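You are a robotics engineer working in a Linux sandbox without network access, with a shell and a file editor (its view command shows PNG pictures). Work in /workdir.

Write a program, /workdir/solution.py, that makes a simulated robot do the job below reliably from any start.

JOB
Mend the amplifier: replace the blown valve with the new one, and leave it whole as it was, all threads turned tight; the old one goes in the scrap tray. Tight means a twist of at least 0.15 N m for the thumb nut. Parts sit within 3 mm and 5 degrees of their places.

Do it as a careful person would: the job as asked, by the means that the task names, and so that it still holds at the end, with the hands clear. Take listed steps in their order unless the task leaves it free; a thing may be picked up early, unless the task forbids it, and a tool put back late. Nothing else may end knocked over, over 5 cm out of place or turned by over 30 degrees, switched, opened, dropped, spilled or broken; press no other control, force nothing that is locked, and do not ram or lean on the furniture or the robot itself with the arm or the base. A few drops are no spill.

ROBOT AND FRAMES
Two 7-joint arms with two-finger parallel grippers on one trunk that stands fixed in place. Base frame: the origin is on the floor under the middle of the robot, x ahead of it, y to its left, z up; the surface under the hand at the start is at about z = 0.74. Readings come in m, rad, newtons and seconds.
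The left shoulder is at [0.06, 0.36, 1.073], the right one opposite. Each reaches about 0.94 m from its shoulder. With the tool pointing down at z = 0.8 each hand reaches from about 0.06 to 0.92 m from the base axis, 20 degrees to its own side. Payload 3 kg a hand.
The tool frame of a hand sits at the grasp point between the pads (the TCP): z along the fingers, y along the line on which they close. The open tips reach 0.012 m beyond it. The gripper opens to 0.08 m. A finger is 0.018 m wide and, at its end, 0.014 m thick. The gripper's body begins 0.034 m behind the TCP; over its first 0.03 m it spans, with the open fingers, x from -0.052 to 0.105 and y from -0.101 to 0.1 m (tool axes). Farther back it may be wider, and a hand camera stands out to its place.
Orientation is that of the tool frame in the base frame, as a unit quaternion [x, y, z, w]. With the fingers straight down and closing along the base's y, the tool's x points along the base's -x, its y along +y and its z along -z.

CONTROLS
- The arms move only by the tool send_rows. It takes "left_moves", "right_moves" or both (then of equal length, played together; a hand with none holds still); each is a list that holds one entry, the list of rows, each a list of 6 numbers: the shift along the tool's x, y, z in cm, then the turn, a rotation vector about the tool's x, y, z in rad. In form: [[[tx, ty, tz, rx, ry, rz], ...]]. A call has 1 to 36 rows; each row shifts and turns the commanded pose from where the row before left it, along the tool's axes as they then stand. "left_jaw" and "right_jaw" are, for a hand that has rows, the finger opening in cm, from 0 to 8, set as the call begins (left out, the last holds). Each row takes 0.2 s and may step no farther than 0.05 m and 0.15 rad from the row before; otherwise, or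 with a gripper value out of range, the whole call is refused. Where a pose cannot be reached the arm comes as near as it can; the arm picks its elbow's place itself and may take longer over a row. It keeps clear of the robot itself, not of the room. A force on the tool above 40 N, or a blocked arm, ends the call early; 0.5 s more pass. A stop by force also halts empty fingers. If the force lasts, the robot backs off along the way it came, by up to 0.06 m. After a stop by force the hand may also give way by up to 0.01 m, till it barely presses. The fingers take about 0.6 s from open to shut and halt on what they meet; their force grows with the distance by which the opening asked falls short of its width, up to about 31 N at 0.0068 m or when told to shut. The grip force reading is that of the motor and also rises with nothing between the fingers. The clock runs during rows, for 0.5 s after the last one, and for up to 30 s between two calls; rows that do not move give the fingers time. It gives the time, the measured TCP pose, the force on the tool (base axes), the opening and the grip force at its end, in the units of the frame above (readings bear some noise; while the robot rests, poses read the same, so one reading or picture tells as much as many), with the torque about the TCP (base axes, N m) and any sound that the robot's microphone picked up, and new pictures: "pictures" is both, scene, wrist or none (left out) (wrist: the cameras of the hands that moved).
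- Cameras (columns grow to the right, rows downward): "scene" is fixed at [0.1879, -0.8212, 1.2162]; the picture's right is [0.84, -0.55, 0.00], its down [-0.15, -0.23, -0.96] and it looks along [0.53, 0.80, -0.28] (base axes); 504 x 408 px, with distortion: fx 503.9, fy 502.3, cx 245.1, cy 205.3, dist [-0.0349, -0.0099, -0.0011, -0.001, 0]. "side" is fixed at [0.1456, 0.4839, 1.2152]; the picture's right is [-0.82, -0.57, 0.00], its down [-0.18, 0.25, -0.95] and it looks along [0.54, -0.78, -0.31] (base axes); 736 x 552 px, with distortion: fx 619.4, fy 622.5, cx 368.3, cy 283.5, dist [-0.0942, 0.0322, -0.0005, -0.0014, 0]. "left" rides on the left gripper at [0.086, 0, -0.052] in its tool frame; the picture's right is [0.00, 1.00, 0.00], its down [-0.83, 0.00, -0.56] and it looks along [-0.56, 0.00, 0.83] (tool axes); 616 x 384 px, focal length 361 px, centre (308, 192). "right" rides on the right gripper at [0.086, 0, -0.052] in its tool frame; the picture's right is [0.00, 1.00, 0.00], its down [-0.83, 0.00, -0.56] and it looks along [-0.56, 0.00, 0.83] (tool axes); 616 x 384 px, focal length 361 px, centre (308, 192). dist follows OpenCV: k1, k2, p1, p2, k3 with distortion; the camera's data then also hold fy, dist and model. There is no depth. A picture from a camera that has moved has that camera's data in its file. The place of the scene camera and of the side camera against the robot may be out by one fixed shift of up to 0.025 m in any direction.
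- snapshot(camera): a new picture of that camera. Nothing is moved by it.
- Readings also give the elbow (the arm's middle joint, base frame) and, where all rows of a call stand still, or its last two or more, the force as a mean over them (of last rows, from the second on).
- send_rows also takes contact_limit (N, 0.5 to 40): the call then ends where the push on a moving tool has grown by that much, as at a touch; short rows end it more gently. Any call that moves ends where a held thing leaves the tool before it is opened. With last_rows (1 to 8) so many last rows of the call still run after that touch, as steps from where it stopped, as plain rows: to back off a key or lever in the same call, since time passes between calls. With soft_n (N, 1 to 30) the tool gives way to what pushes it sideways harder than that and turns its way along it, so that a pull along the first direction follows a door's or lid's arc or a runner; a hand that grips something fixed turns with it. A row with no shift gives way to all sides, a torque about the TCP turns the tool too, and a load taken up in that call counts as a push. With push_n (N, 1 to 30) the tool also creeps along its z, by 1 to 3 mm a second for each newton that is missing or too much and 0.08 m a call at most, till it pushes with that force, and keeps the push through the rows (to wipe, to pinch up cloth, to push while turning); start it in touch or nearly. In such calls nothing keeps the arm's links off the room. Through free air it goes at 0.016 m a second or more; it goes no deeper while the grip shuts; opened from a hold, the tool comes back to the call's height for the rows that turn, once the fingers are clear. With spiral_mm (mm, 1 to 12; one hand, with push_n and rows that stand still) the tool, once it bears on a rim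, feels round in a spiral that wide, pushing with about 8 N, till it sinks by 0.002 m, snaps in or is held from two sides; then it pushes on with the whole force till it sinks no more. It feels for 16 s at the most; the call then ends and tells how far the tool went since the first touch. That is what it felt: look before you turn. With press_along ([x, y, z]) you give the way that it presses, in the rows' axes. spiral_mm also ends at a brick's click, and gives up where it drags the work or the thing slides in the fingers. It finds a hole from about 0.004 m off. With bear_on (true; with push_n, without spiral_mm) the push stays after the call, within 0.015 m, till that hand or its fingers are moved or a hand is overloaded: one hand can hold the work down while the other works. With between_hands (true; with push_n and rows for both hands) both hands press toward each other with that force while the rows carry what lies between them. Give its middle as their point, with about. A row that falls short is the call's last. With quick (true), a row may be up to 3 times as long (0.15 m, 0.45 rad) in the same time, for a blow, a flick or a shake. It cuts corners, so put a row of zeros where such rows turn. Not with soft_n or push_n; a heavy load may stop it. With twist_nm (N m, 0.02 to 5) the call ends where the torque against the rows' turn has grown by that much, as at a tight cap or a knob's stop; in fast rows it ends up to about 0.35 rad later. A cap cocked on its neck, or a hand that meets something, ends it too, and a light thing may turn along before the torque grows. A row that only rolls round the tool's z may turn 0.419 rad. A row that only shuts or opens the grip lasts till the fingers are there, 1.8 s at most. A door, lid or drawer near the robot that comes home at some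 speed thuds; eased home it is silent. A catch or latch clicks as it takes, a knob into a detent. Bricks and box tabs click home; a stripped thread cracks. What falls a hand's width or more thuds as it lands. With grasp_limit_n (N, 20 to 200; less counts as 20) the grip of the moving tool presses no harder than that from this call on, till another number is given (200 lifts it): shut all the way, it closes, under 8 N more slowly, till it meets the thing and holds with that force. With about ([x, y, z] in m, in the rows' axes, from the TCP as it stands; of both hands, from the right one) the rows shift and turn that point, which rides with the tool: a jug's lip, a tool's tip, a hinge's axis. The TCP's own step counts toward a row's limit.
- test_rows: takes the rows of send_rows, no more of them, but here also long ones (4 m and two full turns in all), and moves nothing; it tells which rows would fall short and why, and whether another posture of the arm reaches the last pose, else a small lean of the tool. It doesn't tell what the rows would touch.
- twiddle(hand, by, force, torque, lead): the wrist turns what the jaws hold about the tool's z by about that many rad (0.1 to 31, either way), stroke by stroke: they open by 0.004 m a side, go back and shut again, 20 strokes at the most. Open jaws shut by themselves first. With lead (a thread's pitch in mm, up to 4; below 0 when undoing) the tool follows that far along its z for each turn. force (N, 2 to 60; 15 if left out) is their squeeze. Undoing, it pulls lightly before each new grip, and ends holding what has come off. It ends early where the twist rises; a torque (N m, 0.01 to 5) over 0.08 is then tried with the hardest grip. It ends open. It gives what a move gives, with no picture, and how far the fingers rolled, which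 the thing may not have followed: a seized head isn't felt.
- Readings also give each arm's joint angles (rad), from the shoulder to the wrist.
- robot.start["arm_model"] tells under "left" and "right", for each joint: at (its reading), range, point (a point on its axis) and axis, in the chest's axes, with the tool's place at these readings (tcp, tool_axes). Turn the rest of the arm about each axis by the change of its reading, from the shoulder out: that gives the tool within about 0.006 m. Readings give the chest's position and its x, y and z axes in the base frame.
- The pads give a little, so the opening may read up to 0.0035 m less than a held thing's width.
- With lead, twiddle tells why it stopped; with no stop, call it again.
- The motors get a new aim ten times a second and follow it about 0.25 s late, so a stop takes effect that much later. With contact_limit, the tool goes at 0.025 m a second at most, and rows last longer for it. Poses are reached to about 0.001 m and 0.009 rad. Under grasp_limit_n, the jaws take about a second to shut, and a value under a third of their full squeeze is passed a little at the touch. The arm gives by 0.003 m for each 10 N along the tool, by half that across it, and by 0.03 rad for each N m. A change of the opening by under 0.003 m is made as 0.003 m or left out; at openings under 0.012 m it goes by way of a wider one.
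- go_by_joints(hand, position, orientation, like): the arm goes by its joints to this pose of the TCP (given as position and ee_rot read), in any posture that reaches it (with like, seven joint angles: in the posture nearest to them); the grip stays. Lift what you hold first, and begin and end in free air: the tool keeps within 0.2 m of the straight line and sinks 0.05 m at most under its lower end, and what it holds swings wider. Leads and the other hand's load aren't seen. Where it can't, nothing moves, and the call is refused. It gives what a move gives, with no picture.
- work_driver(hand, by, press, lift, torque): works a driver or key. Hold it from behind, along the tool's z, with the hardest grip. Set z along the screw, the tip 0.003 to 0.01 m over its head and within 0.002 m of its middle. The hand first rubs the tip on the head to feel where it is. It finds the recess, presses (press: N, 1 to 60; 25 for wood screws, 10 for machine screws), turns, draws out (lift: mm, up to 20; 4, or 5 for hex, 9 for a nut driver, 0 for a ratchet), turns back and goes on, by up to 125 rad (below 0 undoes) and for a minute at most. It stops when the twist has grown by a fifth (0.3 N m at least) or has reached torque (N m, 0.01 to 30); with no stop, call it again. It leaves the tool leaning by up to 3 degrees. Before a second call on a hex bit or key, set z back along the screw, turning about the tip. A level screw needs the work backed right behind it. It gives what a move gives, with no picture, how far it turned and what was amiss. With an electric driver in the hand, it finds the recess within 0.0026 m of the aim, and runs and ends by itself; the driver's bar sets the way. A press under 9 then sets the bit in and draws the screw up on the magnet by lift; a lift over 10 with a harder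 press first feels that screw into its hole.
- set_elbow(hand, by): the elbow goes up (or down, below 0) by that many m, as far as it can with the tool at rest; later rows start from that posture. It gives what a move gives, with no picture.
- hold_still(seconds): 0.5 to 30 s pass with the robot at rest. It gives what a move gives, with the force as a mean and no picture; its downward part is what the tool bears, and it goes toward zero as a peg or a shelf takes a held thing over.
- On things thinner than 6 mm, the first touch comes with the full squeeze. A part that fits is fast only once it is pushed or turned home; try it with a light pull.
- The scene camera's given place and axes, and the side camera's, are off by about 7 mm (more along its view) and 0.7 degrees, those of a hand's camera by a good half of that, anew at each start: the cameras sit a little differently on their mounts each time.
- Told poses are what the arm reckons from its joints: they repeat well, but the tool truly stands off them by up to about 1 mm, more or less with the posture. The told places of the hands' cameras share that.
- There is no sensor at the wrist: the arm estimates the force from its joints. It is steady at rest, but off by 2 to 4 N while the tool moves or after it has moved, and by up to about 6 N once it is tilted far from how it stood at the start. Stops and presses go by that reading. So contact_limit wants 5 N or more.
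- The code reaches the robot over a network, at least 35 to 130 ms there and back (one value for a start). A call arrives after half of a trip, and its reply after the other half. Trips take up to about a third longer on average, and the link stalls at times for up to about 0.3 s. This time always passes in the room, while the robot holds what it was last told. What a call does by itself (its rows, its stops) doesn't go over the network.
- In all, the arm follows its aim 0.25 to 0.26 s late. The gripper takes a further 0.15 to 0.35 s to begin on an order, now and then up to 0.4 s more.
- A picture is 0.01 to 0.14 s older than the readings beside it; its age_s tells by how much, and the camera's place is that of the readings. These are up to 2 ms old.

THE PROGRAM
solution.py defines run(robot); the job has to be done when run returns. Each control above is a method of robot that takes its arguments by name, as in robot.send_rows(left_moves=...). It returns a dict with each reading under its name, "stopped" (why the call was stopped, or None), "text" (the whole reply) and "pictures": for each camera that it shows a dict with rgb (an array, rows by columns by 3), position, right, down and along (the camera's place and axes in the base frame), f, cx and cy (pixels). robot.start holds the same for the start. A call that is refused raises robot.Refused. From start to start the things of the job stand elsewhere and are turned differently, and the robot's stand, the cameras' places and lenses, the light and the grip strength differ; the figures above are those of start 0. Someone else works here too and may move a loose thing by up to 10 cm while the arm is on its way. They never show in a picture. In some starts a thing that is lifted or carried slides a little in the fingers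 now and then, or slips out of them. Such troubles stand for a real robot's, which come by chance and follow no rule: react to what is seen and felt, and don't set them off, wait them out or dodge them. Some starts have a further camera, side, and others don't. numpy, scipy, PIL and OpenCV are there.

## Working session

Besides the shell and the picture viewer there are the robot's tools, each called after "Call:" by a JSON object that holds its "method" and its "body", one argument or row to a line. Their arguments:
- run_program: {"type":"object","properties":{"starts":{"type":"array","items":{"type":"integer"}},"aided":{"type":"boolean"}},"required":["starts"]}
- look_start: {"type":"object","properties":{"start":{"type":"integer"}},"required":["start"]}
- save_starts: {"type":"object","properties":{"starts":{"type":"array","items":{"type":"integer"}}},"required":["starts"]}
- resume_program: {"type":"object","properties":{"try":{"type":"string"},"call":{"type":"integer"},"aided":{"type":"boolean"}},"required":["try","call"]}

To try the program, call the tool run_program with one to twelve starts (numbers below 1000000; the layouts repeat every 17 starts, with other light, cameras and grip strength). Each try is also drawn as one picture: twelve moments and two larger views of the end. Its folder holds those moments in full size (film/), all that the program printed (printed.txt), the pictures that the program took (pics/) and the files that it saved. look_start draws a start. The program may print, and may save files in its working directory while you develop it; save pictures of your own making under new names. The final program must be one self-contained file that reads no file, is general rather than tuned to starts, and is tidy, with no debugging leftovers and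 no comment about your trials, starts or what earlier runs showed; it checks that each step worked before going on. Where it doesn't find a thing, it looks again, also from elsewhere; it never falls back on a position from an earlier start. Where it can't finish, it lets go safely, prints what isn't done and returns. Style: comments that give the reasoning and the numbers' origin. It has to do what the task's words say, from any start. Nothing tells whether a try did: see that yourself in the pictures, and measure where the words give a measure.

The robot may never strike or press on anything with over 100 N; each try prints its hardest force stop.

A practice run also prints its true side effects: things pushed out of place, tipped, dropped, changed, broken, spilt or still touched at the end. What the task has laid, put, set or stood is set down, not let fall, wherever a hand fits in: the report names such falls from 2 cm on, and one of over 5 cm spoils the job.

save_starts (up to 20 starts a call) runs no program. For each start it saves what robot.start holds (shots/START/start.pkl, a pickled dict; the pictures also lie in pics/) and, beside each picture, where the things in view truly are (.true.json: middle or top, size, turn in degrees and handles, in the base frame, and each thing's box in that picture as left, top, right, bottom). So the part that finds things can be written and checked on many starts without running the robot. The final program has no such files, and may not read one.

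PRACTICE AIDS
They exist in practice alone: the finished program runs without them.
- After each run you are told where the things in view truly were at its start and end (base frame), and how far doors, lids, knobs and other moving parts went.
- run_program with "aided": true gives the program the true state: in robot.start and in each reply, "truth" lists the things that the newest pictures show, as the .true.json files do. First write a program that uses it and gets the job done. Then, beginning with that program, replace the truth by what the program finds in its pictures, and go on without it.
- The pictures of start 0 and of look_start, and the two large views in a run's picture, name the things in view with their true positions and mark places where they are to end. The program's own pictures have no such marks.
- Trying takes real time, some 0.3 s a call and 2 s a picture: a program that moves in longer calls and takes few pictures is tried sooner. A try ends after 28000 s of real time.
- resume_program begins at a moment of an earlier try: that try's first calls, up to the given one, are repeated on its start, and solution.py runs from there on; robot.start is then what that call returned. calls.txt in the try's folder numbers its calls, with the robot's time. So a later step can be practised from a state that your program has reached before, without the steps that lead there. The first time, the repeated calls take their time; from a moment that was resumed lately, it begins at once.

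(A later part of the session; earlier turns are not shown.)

```bash
cd /workdir && sed -n 900,1380p main.py
```

```text
        """From the two cage nuts; the front is the side that faces the robot."""
        a, b = sorted((a, b), key=lambda p: p[1])
        return Pose(at((a + b) / 2, BENCH), rz(math.atan2(a[0] - b[0], b[1] - a[1])))

    def search_amp(self, view, centre, radius):
        """Pairs of nuts that lie as far apart as the studs, on a dark plate; a red panel speaks for them."""
        found = []
        for a, b in itertools.combinations(search(view, NUT, at(centre, BENCH + CAGE_TOP), radius, count=8), 2):
            amp = self.amp_frame(a.p, b.p)
            plate = view.project(amp(np.c_[outline(0.03, 0.15), np.full(180, CAGE_TOP)]))
            amp.score = a.score + b.score + view.sample(red(view), view.project(amp(PANEL))).mean()
            if abs(apart(a.p, b.p) - 2 * STUD_Y) < 0.015 and view.sample(dark_grey(view), plate).mean() > 0.4:
                found.append(amp)
        return sorted(found, key=lambda pose: -pose.score)

    def calibrate(self, hand):
        """Measure how the camera sits on the hand, and with that where the studs are.

        The camera is some 4 mm and 0.4 degrees off its told place, more along its view, and a
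        nut's hole forgives 1 mm. Seen with the hand rolled to all sides, a nut stays put only
        with the true mounting.
        """
        top = BENCH + CAGE_TOP + NUT.height
        tops = np.array([at(self.amp(part.seat.p), top) for part in self.cage_nuts])
        sightings = []

        def misses(x):
            out = [x[:6] / [0.003, 0.003, 0.008, 0.006, 0.006, 0.006], [(apart(x[6:], x[8:]) - 2 * STUD_Y) / 0.0005]]
            for view, i, pixel in sightings:
                view.camera = view.told.nudged(x[:6])
                out.append((view.project(at(x[6 + 2 * i:], top)) - pixel) / 0.5)
            return np.concatenate(out)

        def sight(pose):
            """Add a picture and solve anew; gives the middling miss in pixels."""
            with contextlib.suppress(Trouble):  # a picture from as near as the arm gets will do
                hand.travel(pose, jaw=0.08)
            view = hand.look()
            for i, p in enumerate(tops):
                for found in search(view, NUT, p - NUT.height * UP, 0.025, count=1):
                    found = fit([view], NUT.edges, found, (0.005, 0.005, 0.01, 0, 0, 0))
                    if found.support > 0.7:
                        sightings.append((view, i, view.project(found(NUT.height * UP))))
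            if not sightings:
                raise Trouble("the cage's nuts are not where they were seen")
            x = least_squares(misses, np.r_[hand.mount, tops[:, :2].ravel()], x_scale=0.001, loss="soft_l1").x
            hand.mount, tops[:, :2] = x[:6], x[6:].reshape(2, 2)
            return 0.5 * np.median(abs(misses(x)[7:]))

        self.use(hand)
        for swing, distance in ((0, 0.26), (0.8, 0.26), (-0.8, 0.26), (0, 0.18)):
            miss = sight(watching(tops.mean(0), self.amp.yaw + swing, distance))
        for p, swing in itertools.product(tops, (-2.1, -0.7, 0.7, 2.1)):
            if hand.distance(p) < REACH:
                miss = sight(tool(p + 0.045 * UP, hand.easy_yaw(p) + swing))
        if len(sightings) < 8 or miss > 1 or abs(apart(*tops) - 2 * STUD_Y) > 0.003:
            raise Trouble(f"the {hand.name} camera's pictures of the nuts do not agree")
        hand.amp = self.amp_frame(*tops)
        panel = self.see_panel(hand)
        hand.panel = panel and hand.amp.inv() @ panel

    def see_panel(self, hand):
        views = list(self.views(hand, hand.amp((FRONT, 0, 0.03)), hand.amp.yaw, ((0.3, 0.36, 0.8), (-0.3, 0.36, 0.8))))
        return search_panel(views, hand.amp) if len(views) == 2 else None

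    def follow_amp(self, hand):
        """If the amplifier has been shifted, shift all that is known of it likewise."""
        panel = hand.panel and self.see_panel(hand)
        motion = panel and panel @ (hand.amp @ hand.panel).inv()
        if motion and max(apart(p, motion(p)) for p in hand.amp(PANEL)) > 0.002:  # less may be the pictures' noise
            for owner in (self, *self.hands):
                owner.amp = owner.amp and motion @ owner.amp
            for part in self.parts:
                if part.seated:
                    part.pose = motion @ part.pose

    def map_bench(self):
        """Tell the bench from the drop before it; what stands on it unknown may be 0.11 m tall."""
        # Behind its edge all is bench, and a gap of up to 0.2 m in that edge is a thing on it.
        bench = np.maximum.accumulate(cv2.morphologyEx(self.bare.astype(np.uint8), cv2.MORPH_CLOSE, np.ones((1, 41))))
        self.inland = cv2.distanceTransform(bench, cv2.DIST_L2, 5) * CELL
        # Where things stand so thick that no bench shows, it is taken to run on as before the amplifier.
        bench = bench | bench[:, self.cells(self.amp.p[None])[1]]
        unknown = bench * ~self.bare * (self.distances(self.obstacles()) > 0.04)
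        # Blurred, a mere line such as the joint between two benches is up to 3 cm wide.
        unknown = cv2.morphologyEx(unknown, cv2.MORPH_OPEN, np.ones((7, 7)))[::3, ::3] > 0
        x, y = self.X[::3, ::3][unknown], self.Y[::3, ::3][unknown]
        self.clutter = np.vstack([np.c_[x, y, np.full(len(x), BENCH + z)] for z in (0.03, 0.07, 0.11)])

    def cells(self, points):
        cells = np.round((points[:, :2] - [self.X[0, 0], self.Y[0, 0]]) / CELL).astype(int)
        return tuple(np.clip(cells, 0, np.array(self.X.shape) - 1).T)

    def distances(self, points):
        """Each cell's level distance from the nearest of the points."""
        empty = np.ones(self.X.shape, np.uint8)
        empty[self.cells(points)] = 0
        return cv2.distanceTransform(empty, cv2.DIST_L2, 5) * CELL

    def free_spot(self, part, holder=None):
        """Bare bench near a part's seat, in reach, away from the edge, and with room for the gripper."""
        home = self.amp(part.seat.p)
        waiting = [other for other in self.parts if other.spot and other is not part]
        # The cage is off the amplifier only while its own nuts lie still, so it is not in the gripper's way there.
        solids = [o.solid * [1, 1, 0] if o is self.cage and part in self.cage_nuts else o.solid for o in waiting]
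        points = np.vstack([self.obstacles(part), self.clutter, *(o.spot(solid) for o, solid in zip(waiting, solids))])
        room = np.minimum(cv2.distanceTransform(self.bare.astype(np.uint8), cv2.DIST_L2, 5) * CELL, self.inland - 0.03)
        room = np.minimum(room, self.distances(points) - 0.005)
        if part is self.cage:  # so tall a thing must leave the gripper's half width free round the others
            others = [self.tray.pose.p, self.spare.pose.p, *(o.spot.p for o in waiting if o not in self.cage_nuts)]
            room = np.minimum(room, self.distances(np.array(others)) - 0.105)
        ranges = {hand: np.hypot(self.X - hand.shoulder[0], self.Y - hand.shoulder[1]) for hand in self.hands}
        fitters = [self.nearest(home), *(hand for hand in self.hands if hand.amp and hand.distance(home) < REACH)]
        stretch = np.maximum(np.min([ranges[hand] for hand in fitters], 0), ranges.get(holder, 0))
        cramp = np.minimum(*ranges.values())
        open_ = (cramp > NEAR) & (stretch < REACH + 0.025 * (part is not self.cage))
        tall = self.distances(points[points[:, 2] > BENCH + 0.045])  # from what reaches up to the gripper's body
        body = block(0.2, 0.056, 0) if part is self.retainer else block(0.08, 0.08, 0)
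        choices = []
        for yaw in self.amp.yaw + (np.arange(-1, 3) * PI / 4 if part.face.period else np.zeros(1)):
            margin = least_under(room, part.solid, yaw)
            merit = np.minimum(margin, 0.025) - 0.1 * np.hypot(self.X - home[0], self.Y - home[1]) - 0.002 * abs(yaw)
            # Someone may move it farther off, or nearer, or up to something tall.
            merit -= 0.5 * np.maximum(np.maximum(stretch - REACH, NEAR - cramp) + 0.07, 0)
            merit -= 0.3 * np.maximum(0.08 - least_under(tall, body, yaw), 0) * (part is not self.cage)
            merit += 0.2 * np.minimum(self.inland, 0.15) * (part in self.nuts)  # a nut that slips may roll
            fits = open_ & (margin > 0.005) & (tall > 0.055)
            choices += [(merit[i, j], self.X[i, j], self.Y[i, j], yaw) for i, j in 2 * np.argwhere(fits[::2, ::2])]
        best = None
        for merit, x, y, yaw in sorted(choices, reverse=True):
            if best and merit < best.merit:
                break
            spot = Pose((x, y, BENCH), rz(yaw))
            hand = holder or self.nearest(spot.p, home)
            grips = part.grips[::3 if part in self.nuts else 1]
            free = np.array([self.grip_room(hand, spot @ grip, part, points) > 0.01 for grip in grips])
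            # A nut is best gripped twice, crosswise.
            spot.merit = merit - 0.05 * (part in self.nuts and not any(free & np.roll(free, len(free) // 4)))
            if any(free) and (not best or spot.merit > best.merit):
                best = spot
        if not best:
            raise Trouble(f"there is no room for the {part.name}")
        return best

    def plan_spots(self):
        """Whichever part chooses first may crowd out the others, so several orders are compared."""
        plans = []
        for order in itertools.permutations(([self.cage], [self.retainer], self.nuts)):
            for part in self.parts:
                part.spot = None
            with contextlib.suppress(Trouble):
                # The retainer and its nut choose once more, since they have to reckon with the cage's spot.
                for part in itertools.chain(*order, [self.retainer, self.retainer_nut]):
                    part.spot = self.free_spot(part)
                plans.append({part: part.spot for part in self.parts if part.spot})
        if not plans:
            raise Trouble("there is no room on the bench for the parts")
        for part, spot in max(plans, key=lambda plan: sum(spot.merit for spot in plan.values())).items():
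            part.spot = spot

    def carry(self, hand, goal):
        """Take a load to a pose by a way that stays over the bench, so that a slip cannot end on the floor."""
        def over_bench(a, b):
            return self.inland[self.cells(np.linspace(a[:2], b[:2], 20))].min() > 0.04

        start, via = hand.aim.p, None
        if not over_bench(start, goal.p):
            corners = sorted(zip(self.X[::4, ::4].flat, self.Y[::4, ::4].flat),
                             key=lambda p: apart(start, p) + apart(p, goal.p))
            via = next((p for p in corners[:400] if over_bench(start, p) and over_bench(p, goal.p)), None)
        hand.travel(goal, via=via)

    def prepare(self):
        self.survey()
        near, far = sorted(self.hands, key=lambda hand: hand.distance(self.amp.p))
        self.calibrate(near)
        self.amp = near.amp
        for part in self.parts:
            if part.seated:
                part.pose = self.amp @ part.seat
        if min(far.distance(part.pose.p) for part in self.cage_nuts) < REACH:
            with contextlib.suppress(Trouble):  # the nearer hand may well do it alone
                self.calibrate(far)
        self.map_bench()
        self.plan_spots()

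    # -- finding a part

    def sight(self, view, part, radius):
        """The part's pose in a picture, within radius of where it was, or None."""
        was = part.pose
        if not part.face:
            found = search_spare(view, was.p, radius) if part is self.spare and was.p[2] < BENCH + 0.03 else []
            found += [f for f in [upright_valve(view, was)] if f.support > 0.55]  # the hand may shade the holder
            return Pose(found[0].p, was.R) if found else None
        if part.face.period:
            return search_oblong(view, part.face, was, radius)
        found = self.search_part(view, part, was.p, radius)
        if found:
            part.face = found[0].face
        return found[0] if found else None

    def search_part(self, view, part, centre, radius):
        """Which way up a loose nut lies is only sure from close by, where it is looked at last."""
        if part not in self.nuts:
            return search(view, part.face, centre, radius)
        found = [pose for face in ((NUT,) if part.seated else (NUT, UPTURNED))
                 for pose in search(view, face, centre, radius) if not self.is_other_nut(part, pose)]
        return sorted(found, key=lambda pose: 0.07 * (pose.face is UPTURNED) - pose.support)

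    def is_other_nut(self, part, pose):
        return part in self.nuts and any(n is not part and apart(pose.p, n.pose.p) < 0.015 for n in self.nuts)

    def watch(self, hand, target, yaw, distance, slant=None):
        """A picture of the target from this far, or from as much farther as keeps the gripper clear."""
        points = np.vstack([self.obstacles(), self.clutter])
        slant = slant or (0.36 if hand.load else 0.59)  # a load covers the picture's middle
        while hand.clearance(watching(target, yaw, distance, slant), 0.08, points) < 0.02:
            distance += 0.02
        hand.travel(watching(target, yaw, distance, slant), jaw=None if hand.load else 0.08)
        return hand.look()

    def views(self, hand, target, yaw, stands):
        """Pictures from those of the stands (a swing round the target, a distance) that are in reach."""
        for swing, *stand in stands:
            with contextlib.suppress(Trouble):
                yield self.watch(hand, target, yaw + swing, *stand)

    def locate(self, hand, part, yaw):
        """Look where the part was; failing that from higher up, and then from other sides."""
        stands = (0, 0.33), *((swing, 0.4) for swing in (0, 1.2, -1.2, 2.4, -2.4))
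        radii = 0.04, 0.16, 0.2, 0.2, 0.3, 0.3
        for view, radius in zip(self.views(hand, part.pose(part.top * UP), yaw, stands), radii):
            found = self.sight(view, part, radius)
            if found:
                part.pose = found
                return
        part.lost = part is not self.tray
        raise Trouble(f"the {part.name} is not to be found")

    def three_views(self, hand, target, distance):
        stands = [(swing, distance) for swing in (0, 0.9, -0.9, 1.8, -1.8, 2.7)]
        views = list(itertools.islice(self.views(hand, target, hand.easy_yaw(target), stands), 3))
        if not views:
            raise Trouble(f"the {hand.name} camera does not get to see {target.round(2)}")
        return views

    def triangulate(self, views, part, target, radius, heights):
        """The part's pose by pictures from several sides, wherever among these heights it stands, or None."""
        slopes = (0, 0.27, -0.27) if part is self.retainer else (0,)  # one of its ends may lie on the tray's rim
        guesses = []
        for centre in (at(target, z) for z in heights):
            if part.face:
                guesses += [(pose.face.edges, pose) for view in views
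                            for pose in self.search_part(view, part, centre, radius)[:2]]
            else:
                guesses.append((valve_edges, Pose(centre)))
        play = 0.005, 0.005, 0.005, 0.05, 0.05, 0.05
        found = [fit(views, edges, pose @ Pose(R=turn([slope, 0, 0])), play, reaches=(8, 5, 3, 2))
                 for edges, pose in guesses for slope in slopes]
        found = [f for f in found if f.support > (part.face or NUT).proof and not self.is_other_nut(part, f)]
        return max(found, key=lambda f: f.support, default=None)

    def find_fallen(self, hand, part):
        """Find a part that has slipped, at whatever height it came to rest."""
        was = part.pose
        target, heights = at(was.p, BENCH + 0.05), np.arange(BENCH, was.p[2] + 0.005, 0.008)
        for distance, radius in ((0.33, 0.08), (0.42, 0.25)):
            views = self.three_views(hand, target, distance)
            pose = self.triangulate(views, part, target, radius, heights)
            if pose and part in self.nuts:  # from afar, one that lies boss up passes for an upright one 4 mm lower
                views = self.three_views(hand, pose.p, 0.17)
                pose = self.triangulate(views, part, pose.p, 0.012, pose.p[2] + 0.004 * np.arange(-1, 2)) or pose
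            if part is self.cage:
                self.right_cage(search_toppled(views, CAGE_CUES, part.solid, target, radius + 0.07))
            if part is self.retainer:
                for view in views:  # the other red things
                    view.hide(self.tray.pose(block(0.136, 0.116, TRAY.height)))
                    view.hide(self.amp(on_front((-0.13, 0.13), (0, CHASSIS_TOP))))
                self.right_retainer(hand, search_toppled(views, RETAINER_CUES, part.solid, target, radius + 0.07))
            if pose:
                # The views give the height to 2 mm; what it may lie on gives it exactly.
                floors = BENCH + np.array([0, TRAY_FLOOR, CHASSIS_TOP, CAGE_TOP, part.seat.p[2]])
                floor = floors[abs(floors - pose.p[2]).argmin()]
                period = part.face.period if part.face else 0
                part.pose = Pose(at(pose.p, floor if abs(floor - pose.p[2]) < 0.003 else max(pose.p[2], BENCH)),
                                 rz(was.yaw + (wrap(pose.yaw - was.yaw, period) if period else 0)))
                if part is self.retainer and abs(pose.R[2, 1]) > 0.1:
                    self.drag(hand, part, self.obstacles(part), part.top)
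                    raise Trouble(f"the {part.name} lay aslant")
                # A nut that has dropped over its stud may have caught the thread.
                part.seated = part in self.nuts and np.linalg.norm(self.amp(part.seat(THREAD * UP)) - pose.p) < 0.004
                part.lost, part.risen = False, THREAD
                return
        raise Trouble(f"the {part.name} fell and is not to be found")

    def right_retainer(self, hand, pose):
        """If it stands on its edge, or leans on something, wipe its upper edge aside so that it lies down."""
        if not pose:
            return
        part, (foot, crest) = self.retainer, sorted(pose([(-0.017, 0, 0.004), (0.017, 0, 0.004)]), key=lambda p: p[2])
        part.pose = Pose(at(crest, max(foot[2] - 0.004, BENCH)), rz(pose.yaw))
        self.drag(hand, part, self.obstacles(part), crest[2] - part.pose.p[2])
        raise Trouble(f"the {part.name} stood on its edge")

    def right_cage(self, pose):
        """If it lies on its side, take it by the ends of its handle, turn it upright, and stand it on its spot."""
        if not pose:
            return
        part, points = self.cage, self.obstacles(self.cage)
        hand, grip = self.come_over_toppled(pose)
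        upright = Pose(at(pose(grip.p), TURNING_HEIGHT), rz(pose.yaw) @ grip.R)
        spots = sorted((part.spot.turned(a) for a in (0, PI)), key=lambda spot: abs(wrap(spot.yaw - pose.yaw)))
        part.pose, part.held = pose, grip.inv()
        for goal in ((pose @ grip).ahead(-0.02), pose @ grip):
            if hand.send(hand.line(hand.aim, goal, 0.01), contact_limit=8)["stopped"]:
                raise Trouble(f"something is in the way to the handle of the {part.name}")
        if abs(hand.grip(0) - HANDLE_LENGTH) > 0.005:
            raise Trouble(f"the handle of the {part.name} is not between the fingers")
        hand.load = part
        try:
            hand.move(hand.aim.level(TURNING_HEIGHT), 0.015)
            hand.move(upright)
            for goal in (*(spot @ grip for spot in spots), upright.level(BENCH + grip.p[2])):
                with contextlib.suppress(Trouble):
                    if hand.clearance(goal, 0.08, points) > 0.005:
                        self.carry(hand, goal.level(TURNING_HEIGHT))
                        if hand.in_reach(hand.line(hand.aim, goal, 0.045)):
                            break
        finally:  # this grip is of no use for anything else, so the cage goes down wherever it is by now
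            if hand.load:
                hand.lower(hand.aim.level(BENCH + grip.p[2]), 0.02, step=0.008, limit=8)
                hand.load, part.pose = None, hand.pose @ part.held
                hand.grip(0.08)
                hand.move(hand.aim.ahead(-0.05), 0.015)
        raise Trouble(f"the {part.name} lay on its side")

    def come_over_toppled(self, pose):
        """Bring a hand over the toppled cage, leaning so that it can turn it upright; gives that hand and its grip."""
        handle = pose(ENDWISE[0].p)
        points = np.vstack([self.obstacles(self.cage), block(0.4, 0.4, 0) + at(handle, BENCH)])
        for hand in sorted(self.hands, key=lambda hand: hand.distance(handle)):
            grips = [g for g in ENDWISE if (pose @ g).R[2, 2] < 0 and hand.clearance(pose @ g, 0.08, points) > 0.005]
            for grip in sorted(grips, key=lambda g: hand.clearance(pose @ g, 0.08, self.clutter) < 0.005):
                above = (pose @ grip).level(TURNING_HEIGHT)
                way = above.ahead(-0.02), pose @ grip, above, Pose(above.p, rz(pose.yaw) @ grip.R)
                self.use(hand).rise(TURNING_HEIGHT)
                if hand.swing(way[0]) and hand.in_reach([r for a, b in zip(way, way[1:]) for r in hand.line(a, b, 0.05)]):
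                    hand.move(way[0], jaw=0.08, exact=True)
                    return hand, grip
        raise Trouble("the cage lies on its side, and no hand gets at its handle")

    # -- taking and putting

    def hand_for(self, part, goal):
        """The hand that holds a part, or else the one that best reaches it and its goal."""
        if self.active.load:
            return self.active
        if part.lost:
            self.find_fallen(self.use(self.nearest(part.pose.p, goal.p)), part)
        hand = self.nearest(part.pose.p, goal.p)
        if part.spot and not part.seated and not hand.reaches(part.pose.p):  # the other hand is to pass it on
            hand = next((other for other in self.hands if other.reaches(part.pose.p)), hand)
        return self.use(hand)

    def take(self, part, goal):
        """Get a part into a hand, from wherever it is by now; gives that hand."""
        hand = self.hand_for(part, goal)
        if hand.load:
            return hand
        if not part.seated:
            self.fetch(hand, part, goal)
            if part.face is UPTURNED:
                self.turn_over(hand, part)
                raise Trouble(f"the {part.name} lay upside down")
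            if part.spot and hand is not self.nearest(goal.p) and not (hand.amp and hand.reaches(goal.p)):
                part.spot = self.free_spot(part, hand)
                self.set_down(hand, part)
                raise Trouble(f"the {part.name} had to be passed on to the other hand")
        elif part in self.nuts:
            self.unscrew(hand, part)
        else:
            self.take_off_seat(hand, part)
        return hand

    def fetch(self, hand, part, goal):
        """Pick up a loose part, in a grip that also suits its goal."""
        for _ in range(4):
            self.locate(hand, part, (part.pose @ self.choose_grip(hand, part, part.pose)).yaw)
            if part is self.spare:
                self.read_mark(hand, part)
            grip = self.choose_grip(hand, part, part.pose, part.pose.turned(PI / 2) if part in self.nuts else goal)
            if self.make_room(hand, part, part.pose @ grip):
                continue
            self.hover(hand, part, grip)
            found = self.sight(hand.look(), part, 0.012)
            if found:  # or else it has been moved meanwhile
                part.pose = found
                if self.close_on(hand, part, grip) and (part not in self.nuts or self.grip_across(hand, part, grip)):
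                    return self.lift(hand, part)
        part.lost = True
        raise Trouble(f"could not pick up the {part.name}")

    def make_room(self, hand, part, grip):
        """Drag a flat part away from what keeps the gripper off it; tells whether it did.

        What is taken for clutter may be flat, or a shadow, so failing that the hand may go down there by feel.
        """
        known = self.obstacles(part)
        for points in (np.vstack([known, self.clutter]), known):
            room = self.grip_room(hand, grip, part, points)
            if room > 0.006:  # things are known to about 4 mm
                return False
            if part.top < 0.02 and self.drag(hand, part, points, part.top):
                return True
        if room <= 0:
            raise Trouble(f"there is no room for the gripper at the {part.name}")
        return False

    def drag(self, hand, part, points, top):
        """Wipe a part along under the shut fingers, if there is a way to; rubber holds it better than the bench."""
        for press, way in self.drags(hand, part, points, top):
            hand.travel(press.raised(0.04), jaw=0, exact=True)
            if hand.lower(press, 0.004, limit=7) < 0.012:  # a sloping top is met early
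                rows = [[0] * 6] * 6 + hand.line(hand.aim, hand.aim.shifted(way), 0.006)  # the push builds up first
                hand.send(rows, push_n=7, press_along=(-UP @ hand.aim.R).tolist())
                part.pose = part.pose.shifted(way)
            hand.move(hand.aim.raised(0.05), 0.015)
            return True
        return False

    def drags(self, hand, part, points, top):
        """Poses in which the shut fingers press on a part's top, each with a free way to where it can be gripped."""
        start = part.pose
        points = points[(points[:, 2] > start.p[2] + 0.002) & (np.hypot(*(points - start.p).T[:2]) < 0.4)]
        beside = KDTree(points[points[:, 2] < start.p[2] + top + 0.005, :2])
        spine = start(np.outer(np.linspace(-1, 1, 9), (0, part.face.radius - part.width / 2, 0)))[:, :2]
        # A hand that leans away from a tall thing presses with its tips' lower edge; the leans end
        # where the camera (-0.5) or the plug (0.7) is 1 cm over the bench.
        presses = [tool(start(top * UP), yaw, lean) @ Pose((0.009 * np.sign(lean) + x, 0, -0.012))
                   for lean in (0, -0.25, 0.35, -0.5, 0.7) for x in (0, -0.005, 0.005)
                   for yaw in hand.easy_yaw(start.p) + np.array(sorted(range(-10, 11), key=abs)) * PI / 12]
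        presses = [press for press in presses if hand.clearance(press, 0, points) > 0.002]
        for length, angle in itertools.product((0.045, 0.07, 0.1, 0.15), np.arange(24) * PI / 12):
            if top > part.top and abs(math.sin(angle - start.yaw)) > 0.4:
                continue  # what stands on its edge lies down only when it is wiped crosswise
            steps = np.linspace((0, 0, 0), rz(angle) @ (length, 0, 0), 9)
            gaps = [beside.query(spine + step[:2])[0].min() - part.width / 2 for step in steps]
            end = start.shifted(steps[-1])
            if min(gaps) < min(gaps[0] - 0.001, 0.004) or self.inland[self.cells(end.p[None])] < 0.04:
                continue  # it would run into something, or come near the bench's edge
            if hand.reaches(end.p) and any(self.grip_room(hand, end @ g, part, points) > 0.012 for g in part.grips):
                for press in presses:
                    if all(hand.clearance(press.shifted(step), 0, points) > 0.002 for step in steps[::-2]):
                        yield press, steps[-1]

    def grip_across(self, hand, part, grip):
        """Take the nut anew from the side: the pads centre it to 0.3 mm, a picture along them only to 1.5 mm."""
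        grip = grip.turned(PI / 2)
        if self.grip_room(hand, part.pose @ grip, part, self.obstacles(part)) < 0.004:
            return True
        self.release(hand, part, part.pose)
        self.hover(hand, part, grip)
        return self.close_on(hand, part, grip)

    def turn_over(self, giver, part):
        """Right a nut that is held boss up: the other hand takes it from its far side and stands it on the bench.

        The hands meet level and crosswise, midway between the shoulders, over the amplifier's
        front, and so high that the wrists (0.11 m thick) clear all that stands there.
        """
        taker = next(hand for hand in self.hands if hand is not giver)
        part.spot = self.free_spot(part, taker)
        meeting = np.array([self.amp.p[0] - 0.15, 0, BENCH + 0.35])
        starts = {hand: tool(meeting + [0, 0.22 * hand.side, 0], yaw) for hand, yaw in zip(self.hands, (0, PI / 2))}
        level = {hand: Pose(meeting, turn([-hand.side * PI / 2, 0, 0]) @ starts[hand].R) for hand in self.hands}
        self.carry(giver, starts[giver])
        taker.travel(starts[taker], jaw=part.jaw)
        try:
            for hand in (giver, taker):
                hand.move(level[hand].ahead(-0.06 * (hand is taker)), exact=True)
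```

```bash
cd /workdir && sed -n 1380,1831p main.py
```

```text
                hand.move(level[hand].ahead(-0.06 * (hand is taker)), exact=True)
            self.check_hold(giver, part)
            grip = Pose((giver.pose @ part.held).p, level[taker].R)
            taker.move(grip.ahead(-0.03), 0.01, exact=True)
            taker.send(taker.line(taker.aim, grip, 0.004), contact_limit=8)
            if abs(taker.grip(0) - part.width) > 0.003:
                taker.grip(part.jaw)
                raise Trouble(f"the other hand did not get hold of the {part.name}")
            giver.load, self.active, part.face = None, taker, NUT
            giver.grip(part.jaw)
            self.note_hold(taker, part, taker.pose @ part.grips[0].inv())
        finally:
            for hand in sorted(self.hands, key=lambda hand: bool(hand.load)):
                hand.move(hand.aim.ahead(-0.06), 0.015)
                hand.move(starts[hand])
        self.set_down(self.use(taker), part)

    def take_off_seat(self, hand, part):
        part.pose = Pose(hand.amp(part.seat.p), part.pose.R)
        grip = self.choose_grip(hand, part, part.pose)
        self.hover(hand, part, grip)
        if not self.close_on(hand, part, grip):
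            raise Trouble(f"could not take hold of the {part.name}")
        self.lift(hand, part)

    @staticmethod
    def hover(hand, part, grip):
        hand.travel(part.pose @ grip.level(part.top + 0.04), jaw=part.jaw)

    def close_on(self, hand, part, grip):
        """From just above the part: go down, shut the fingers, and tell whether they hold it."""
        grip = part.pose @ grip
        hand.move(grip.level(hand.aim.p[2]), jaw=part.jaw, exact=True)
        high = hand.lower(grip, step=0.008, limit=8)
        if high < 0.003 and abs(hand.grip(0) - part.width) < 0.003:
            # The pads have drawn it to their middle.
            part.pose = Pose(hand.pose(hand.pose.inv()(part.pose.p) * [1, 0, 1]), part.pose.R)
            return True
        if high > part.top:  # something unknown is under an end of the gripper, so it is to come another way
            ends = hand.pose([(0, 0.09, -0.034), (0, -0.09, -0.034), (0.09, 0, -0.034)])
            self.clutter = np.vstack([self.clutter, ends])
        hand.grip(part.jaw)
        hand.move(hand.aim.raised(0.05), 0.015)
        return False

    def note_hold(self, hand, part, pose):
        """Look how a part that has just been gripped, at about this pose, sits in the fingers."""
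        view = hand.look()
        # One picture cannot tell a shift along the pads from one in height: a nut's height is the less sure.
        play = (0, 0, 0.002, 0, 0, 0) if part in self.nuts else (0.003, 0.001, 0, 0, 0, 0.02)
        part.held = hand.pose.inv() @ fit([view], part.edges, hand.pose, play, hand.pose.inv() @ pose, (12, 6, 3, 2))
        part.first_held, part.first_seen = part.held, self.seen_in_hand(view, hand, part)
        hand.load, part.pose, part.seated = part, None, False

    def lift(self, hand, part):
        """Raise the gripped part: slowly while it is on a stud or in a hole."""
        stood, seated, z = part.pose, part.seated, hand.pose.p[2]
        self.note_hold(hand, part, stood)
        hand.send(hand.line(hand.aim, hand.aim.raised(0.014), 0.002))
        if hand.pose.p[2] - z < 0.008:
            hand.send(hand.line(hand.aim, hand.aim.level(z), 0.002))
            self.release(hand, part, stood, seated)
            raise Trouble(f"the {part.name} does not come up")
        hand.move(hand.aim.level(z + part.clear), 0.015)

    @staticmethod
    def seen_in_hand(view, hand, part, slides=(0,)):
        """A part that hangs from the pads can only slide down; of fits that are about as good, the nearest counts."""
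        play = 0.0002, 0.0005, 0.004, 0.01, 0.01, 0.01
        fits = [fit([view], part.edges, hand.pose.ahead(z), play, part.held, (6, 3, 2)) for z in slides]
        best = max(fits, key=lambda pose: pose.support - 10 * np.linalg.norm(pose.p - hand.pose(part.held.p)))
        pose = hand.pose.inv() @ best
        pose.support = best.support
        return pose

    def check_hold(self, hand, part):
        """Look how the part sits by now, and tell whether that is plain; the model's own errors cancel out."""
        seen = self.seen_in_hand(hand.look(past_load=False), hand, part, 0.002 * np.arange(-1, 9))
        part.held = seen @ part.first_seen.inv() @ part.first_held
        return seen.support > 0.5 * part.first_seen.support

    @staticmethod
    def release(hand, part, pose, seated=False):
        hand.load, part.pose, part.seated = None, pose, seated
        hand.grip(part.jaw)
        hand.move(hand.aim.raised(0.045), 0.015)

    def put_aside(self, part):
        self.set_down(self.take(part, part.spot), part)

    def set_down(self, hand, part):
        """Stand the held part on its spot, and see that it stands there."""
        try:
            grip = part.spot @ self.choose_grip(hand, part, part.spot)
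            spot = part.spot.turned(grip.yaw - (part.spot @ part.held.inv()).yaw)
            self.carry(hand, (spot @ part.held.inv()).raised(0.03))
            self.check_hold(hand, part)
            goal = spot @ part.held.inv()
            if hand.lower(goal.raised(0.018), step=0.008, limit=10) > 0.005 or hand.lower(goal, 0.008) > 0.01:
                raise Trouble(f"something lies where the {part.name} was to wait")
        except Trouble:  # the next attempt is made elsewhere
            self.bare &= self.distances(part.spot.p[None]) > 0.04
            part.spot = self.free_spot(part, hand)
            raise
        self.release(hand, part, spot)
        if not self.sight(hand.look(), part, 0.012):
            self.locate(hand, part, goal.yaw)

    def bring_over_seat(self, hand, part, height):
        """Hold the part this high over its seat; gives the tool's pose with the part seated."""
        seat = hand.amp @ part.seat
        if part in self.nuts:
            seat = seat.turned(hand.easy_yaw(seat.p) - (seat @ part.held.inv()).yaw)
        self.carry(hand, (seat @ part.held.inv()).raised(max(height + 0.01, part.clear)))
        self.check_hold(hand, part)
        goal = seat @ part.held.inv()
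        if part.clear > height + 0.02:
            hand.move(goal.raised(part.clear))
            if hand.lower(goal.raised(height + 0.004), step=0.01, limit=8) > 0.01:
                raise Trouble(f"the {part.name} meets something on its way down")
            self.check_hold(hand, part)
            goal = seat @ part.held.inv()
        hand.move(goal.raised(height), 0.01, exact=True)
        return goal

    def put_back(self, part):
        """The retainer or the cage, over its studs and down to its seat."""
        hand = self.take(part, self.amp @ part.seat)
        for _ in range(2):
            goal = self.bring_over_seat(hand, part, 0.014)
            high = hand.lower(goal, 0.005)
            if high > 0.003:  # it rests on the tip of a stud
                hand.push(6, spiral_mm=3)
                high = hand.lower(Pose(at(hand.aim.p, goal.p[2]), hand.aim.R), 0.005)
            if high < 0.003:
                return self.release(hand, part, hand.amp @ part.seat, seated=True)
            hand.move(hand.aim.raised(0.015), 0.005)
        raise Trouble(f"the {part.name} does not go down onto its seat")

    # -- threads

    def straddle(self, hand, part):
        """Bring the open fingers round a nut on its stud."""
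        part.pose = (hand.amp @ part.seat).raised(part.risen)
        grip = tool(part.pose(NUT.height * UP), hand.easy_yaw(part.pose.p))
        hand.travel(grip.raised(0.045), jaw=part.jaw, exact=True)
        if not self.sight(hand.look(), part, 0.01):
            part.lost = part.risen >= THREAD  # if it only rested there, it may have fallen off
            raise Trouble(f"the {part.name} is not on its stud")
        if hand.lower(grip, step=0.008, limit=8) > 0.003:
            raise Trouble(f"the fingers do not get round the {part.name}")

    @staticmethod
    def regrip(hand, part, way):
        """Open, wind the wrist back for a stroke that does up (way 1) or undoes (-1), and shut."""
        hand.grip(part.jaw)
        top = hand.amp(part.seat.p) + (part.risen + NUT.height) * UP
        hand.send(hand.line(hand.aim, tool(top, hand.aim.yaw), 0.005), free=True)
        # The left arm's last joint counts the other way round.
        wind = -hand.side * (WRIST_MIDDLE - hand.read("joint angles")[6]) - way * STROKE / 2
        hand.send(hand.rolls(wind) or [[0] * 6], free=True)
        if abs(hand.grip(0) - part.width) > 0.003:
            raise Trouble(f"the {part.name} is not between the fingers")

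    @staticmethod
    def stroke(hand, part, way):
        """Turn the gripped nut and follow it along its thread."""
        risen = np.clip(part.risen - way * STROKE / (2 * PI) * PITCH, 0, THREAD + 0.0005)
        half = hand.rolls(way * STROKE / 2)
        if hand.send(half + [[0, 0, 100 * (part.risen - risen), 0, 0, 0]] + half)["stopped"]:
            raise Trouble(f"the hand met something while it turned the {part.name}")
        part.risen = risen

    @staticmethod
    def comes_away(hand):
        """Pull by 3 mm, which is 10 N on a thing that is fast."""
        z = hand.pose.p[2]
        hand.shift(0.003)
        if hand.pose.p[2] - z < 0.0013:
            hand.shift(-0.003)
            return False
        hand.shift(0.002)
        if hand.pose.p[2] - z > 0.003:
            return True
        hand.shift(-0.005)
        return False

    def unscrew(self, hand, part):
        self.straddle(hand, part)
        for _ in range(16):  # twice what the thread takes
            self.regrip(hand, part, -1)
            self.stroke(hand, part, -1)
            if part.risen > 0.7 * THREAD and self.comes_away(hand):
                part.pose, part.seated = Pose(at(part.pose.p, hand.pose.p[2] - NUT.height)), False
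                return self.lift(hand, part)
        raise Trouble(f"the {part.name} does not come off")

    def put_on_stud(self, hand, part):
        """Bring the nut down over its stud's plain tip, till it rests on the thread."""
        rest = (hand.amp @ part.seat).raised(THREAD)
        for _ in range(2):
            goal = self.bring_over_seat(hand, part, 0.014).raised(THREAD)
            high = hand.lower(goal, 0.003, step=0.001)
            if high > 0.002:  # it stands on the stud's tip
                hand.push(6, spiral_mm=3)
                high = hand.pose.p[2] - goal.p[2]
            if abs(high) < 0.002:
                break
            hand.move(hand.aim.raised(0.012), 0.005)
        else:
            raise Trouble(f"the {part.name} does not go onto its stud")
        if not self.check_hold(hand, part) or abs(hand.pose(part.held.p)[2] - rest.p[2]) > 0.002:
            raise Trouble(f"the stud has pushed the {part.name} aside")
        hand.load, part.pose, part.seated, part.risen = None, rest, True, THREAD

    def start_thread(self, hand, part):
        """Turn the nut till a pull does not lift it."""
        for _ in range(4):
            self.regrip(hand, part, 1)
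            hand.shift(-0.0015)  # some 5 N, to make the thread catch
            self.stroke(hand, part, 1)
            hand.shift(0.0015)
            if not self.comes_away(hand):
                return
            hand.shift(-0.005)
            part.risen = THREAD
        part.seated = False  # it is to be taken up and put on anew
        raise Trouble(f"the thread of the {part.name} does not catch")

    def do_up(self, part):
        seat = self.amp @ part.seat
        hand = self.hand_for(part, seat)
        if part.seated:
            self.straddle(hand, part)
        else:
            self.put_on_stud(self.take(part, seat), part)
        if part.risen >= THREAD:
            self.start_thread(hand, part)
        for _ in range(4):
            for _ in range(1 + math.ceil(part.risen / PITCH * 2 * PI / STROKE)):  # the thread, and a stroke more
                self.regrip(hand, part, 1)
                self.stroke(hand, part, 1)
            hand.grip(part.jaw)
            hand.move(tool(hand.amp(part.seat(NUT.height * UP)), hand.easy_yaw(seat.p)))
            reply = hand.call("twiddle", hand=hand.name, by=2, force=30, torque=0.16, lead=1000 * PITCH)
            hand.aim = hand.pose
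            if "twist" in (reply["stopped"] or ""):
                break
        else:
            self.doubts.append(f"tighten the {part.name} (it was not felt to get tight)")
        # The wrist feels a twist only to about 0.1 N m. In the hardest grip the pads slide over the
        # knurls at 0.25 N m or more, so a last stroke leaves the seated nut tight and cannot strip it.
        self.regrip(hand, part, 1)
        self.stroke(hand, part, 1)
        self.release(hand, part, seat, seated=True)

    # -- valves

    def pick_blown(self):
        """The leaflet says that the valve with the white top is the blown one."""
        hand = self.use(self.nearest(self.amp.p))
        stands = (0, 0.2), (0.5, 0.2), (-0.5, 0.2)
        for view in self.views(hand, hand.amp((0, 0, VALVE_SEAT + DOME[2])), hand.amp.yaw, stands):
            light = [dome_light(view, hand.amp @ part.seat) for part in (self.old, self.good)]
            if max(light) > 1.6 * min(light):
                if light[1] > light[0]:
                    self.old.seat, self.good.seat = self.good.seat, self.old.seat
                self.old.pose, self.good.pose = hand.amp @ self.old.seat, hand.amp @ self.good.seat
                self.spare.seat = self.old.seat
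                return
        raise Trouble("neither valve has a whiter top than the other")

    def laying_poses(self, hand, part):
        """Tool poses that have a valve aslant with its foot on the tray's floor, the best first.

        The gripper is too thick to lay it flat. At 48 degrees it still clears the rim by 6 mm,
        and the valve's middle, 32 mm from its base's edge, is only 18 mm above where it will lie.
        """
        tray, points, lean = self.tray.pose, np.vstack([self.obstacles(self.tray), self.clutter]), math.radians(48)
        middle = tray((0, 0, TRAY_FLOOR + 0.032 * math.cos(lean) + BASE_R * math.sin(lean)))
        outward = hand.bearing(tray.p)
        poses = []
        for swing in np.radians(np.arange(0, 360, 15)):
            way = tray.yaw + swing
            pose = tool((0, 0, 0), way + PI, lean)
            pose.p = middle + rz(way) @ [0.012, 0, 0] - pose(part.held((0, 0, 0.046)))  # it settles backward
            room = min(0.062 - 0.032 * abs(math.cos(swing)), 0.052 - 0.032 * abs(math.sin(swing))) - BASE_R
            gap = hand.clearance(pose, part.jaw, points)
            if gap > 0.005:
                poses.append((min(gap, 0.025) + room - 0.012 * abs(wrap(way - outward)), pose))
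        return [pose for _, pose in sorted(poses, key=lambda x: -x[0])]

    def scrap_old(self):
        if not self.active.load:
            self.locate(self.use(self.nearest(self.tray.pose.p)), self.tray, 0)
        self.lay_in_tray(self.take(self.old, self.tray.pose), self.old)

    def lay_in_tray(self, hand, part):
        self.check_hold(hand, part)
        self.locate(hand, self.tray, hand.easy_yaw(self.tray.pose.p) - 1.5 * hand.side)
        allowed = 0.008
        for pose in self.laying_poses(hand, part):
            upright, above = tool(at(pose.p, BENCH + 0.3), pose.yaw), pose.raised(0.14)
            hand.travel(upright)
            if not hand.in_reach(hand.line(hand.aim, above, 0.045) + hand.line(above, pose, 0.045)):
                continue
            hand.move(above)
            hand.lower(pose.raised(0.09), step=0.01, limit=8)
            there = tray_is_there(hand.look(), self.tray.pose)
            if there:
                hand.lower(pose.raised(0.015), step=0.01, limit=8)
            down = there and hand.lower(pose, 0.01) < allowed
            if down:
                hand.load = None
                hand.grip(part.jaw)
            hand.move(above, 0.025)
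            hand.move(upright)
            if down:
                return
            if not there:
                raise Trouble("the tray has been moved")
            allowed = min(allowed + 0.006, 0.02)
        raise Trouble(f"the {part.name} does not get down to the tray's floor")

    def check_tray(self):
        """A valve that lies in the tray hides over a quarter of its red floor."""
        hand = self.use(self.nearest(self.tray.pose.p))
        self.locate(hand, self.tray, hand.easy_yaw(self.tray.pose.p))
        view = hand.look()
        if view.sample(red(view), view.project(self.tray.pose(block(0.1, 0.08, 0) + TRAY_FLOOR * UP))).mean() > 0.88:
            self.doubts.append("lay the blown valve in the tray (it is not to be seen there)")

    def read_mark(self, hand, part):
        """Give the valve's pose the yaw of its mark, read at last from straight in front of it."""
        base, yaw = part.pose((0, 0, 0.025)), hand.amp.yaw
        for _ in range(3):
            for view in self.views(hand, base, yaw, [(swing, 0.22) for swing in (0, 1.3, -1.3, 2.6, -2.6)]):
                pose = upright_valve(view, part.pose)
                mark = mark_yaw(view, pose) if pose.support > 0.4 else None
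                if mark is not None:
                    break
            else:
                break
            part.pose, yaw = Pose(pose.p, rz(mark)), mark
            if abs(wrap(mark - hand.aim.yaw)) < 0.35:
                return
        raise Trouble(f"the mark of the {part.name} is not to be seen")

    def push_home(self, hand):
        """Push harder step by step till the pins snap in, or at last hold against a pull."""
        if any("snap" in hand.push(force)["text"] for force in (12, 18, 24, 30)):
            hand.push(1, 1.0)
            return True
        reply = hand.send(hand.line(hand.aim, hand.aim.raised(-0.014), 0.002), contact_limit=34)
        hand.push(1, 2.0)
        return "snap" in reply["text"] or not self.comes_away(hand)

    def plug_in(self, hand, part):
        for _ in range(2):
            goal = self.bring_over_seat(hand, part, 0.02)
            high = hand.lower(goal, 0.002)
            if high > 0.005:  # the spigot stands on the socket
                hand.push(8, spiral_mm=4)
                high = hand.pose.p[2] - goal.p[2]
            if high < 0.005 and self.push_home(hand):
                return self.release(hand, part, hand.amp @ part.seat, seated=True)
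            hand.move(hand.aim.level(goal.p[2] + 0.022), 0.004)
        raise Trouble(f"the {part.name} does not go home")

    def fit_spare(self):
        """The key lets the valve in up to 12 degrees askew; 5 are allowed, so over 3 it is set anew."""
        part = self.spare
        for allowed in np.radians([3, 3, 5]):
            if not part.seated or abs(wrap(part.pose.yaw - self.amp.yaw)) > allowed:
                self.plug_in(self.take(part, self.amp @ part.seat), part)
            self.read_mark(self.active, part)
            if abs(wrap(part.pose.yaw - self.amp.yaw)) < allowed:
                return
        raise Trouble(f"the mark of the {part.name} does not face the front")

    # -- all of it

    def steps(self):
        return [("find the parts", self.prepare),
                *((f"take off the {part.name}", functools.partial(self.put_aside, part))
                  for part in (*self.cage_nuts, self.cage, self.retainer_nut, self.retainer)),
                ("tell which valve is blown", self.pick_blown),
                ("lay the blown valve in the tray", self.scrap_old),
                ("see that it lies there", self.check_tray),
                ("fit the new valve", self.fit_spare),
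                ("put the retainer back", functools.partial(self.put_back, self.retainer)),
                ("do up the retainer's nut", functools.partial(self.do_up, self.retainer_nut)),
                ("put the cage back", functools.partial(self.put_back, self.cage)),
                *((f"do up the {part.name}", functools.partial(self.do_up, part)) for part in self.cage_nuts)]

    def back_off(self):
        """Get the working hand out of whatever it was at."""
        hand = self.active
        hand.aim = hand.pose
        if not hand.load:
            hand.grip(min(max(hand.read("opening") + 0.015, 0.04), 0.08))
        hand.send(hand.line(hand.aim, hand.aim.raised(0.05), 0.01), free=True)
        return hand

    def attempt(self, step):
        """A step goes on from the state that it finds, so after a mishap it is just taken up again."""
        mishap = None
        for _ in range(TRIES):
            try:
                if mishap:
                    print(f"Trying again: {mishap}.")
                    hand = self.back_off()
                    if not isinstance(mishap, Slipped):
                        if hand.load and hand.load.spot:  # a fresh grip may help, and the view is freed
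                            self.set_down(hand, hand.load)
                        self.follow_amp(hand)
                return step()
            except self.failures as failure:
                mishap = failure
        raise mishap

    def let_go_safely(self):
        """Put down what is still held: on its spot, or a valve in the tray, where it cannot roll away."""
        hand = self.active
        for _ in range(3):
            with contextlib.suppress(*self.failures):
                if self.back_off().load:
                    (self.set_down if hand.load.spot else self.lay_in_tray)(hand, hand.load)
        if hand.load:  # failing that, on whatever is below, but not in mid-air
            if hand.send(hand.line(hand.aim, hand.aim.level(BENCH), 0.01), contact_limit=8)["stopped"]:
                self.release(hand, hand.load, hand.pose @ hand.load.held)

    def stand_clear(self):
        for hand in self.hands:
            with contextlib.suppress(*self.failures):  # on its way the hand has first gone up
                hand.travel(hand.rest)


def run(robot):
    job = Job(robot)
    steps = job.steps()
    try:
        while steps:
            job.attempt(steps[0][1])
            del steps[0]
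    except job.failures as failure:
        print(f"Stopped: {failure}.")
        with contextlib.suppress(*job.failures):
            job.let_go_safely()
    job.stand_clear()
    undone = "; ".join(job.doubts + [name for name, _ in steps])
    print(f"Not done: {undone}." if undone else "The new valve is in, and the amplifier is closed and tight.")
```

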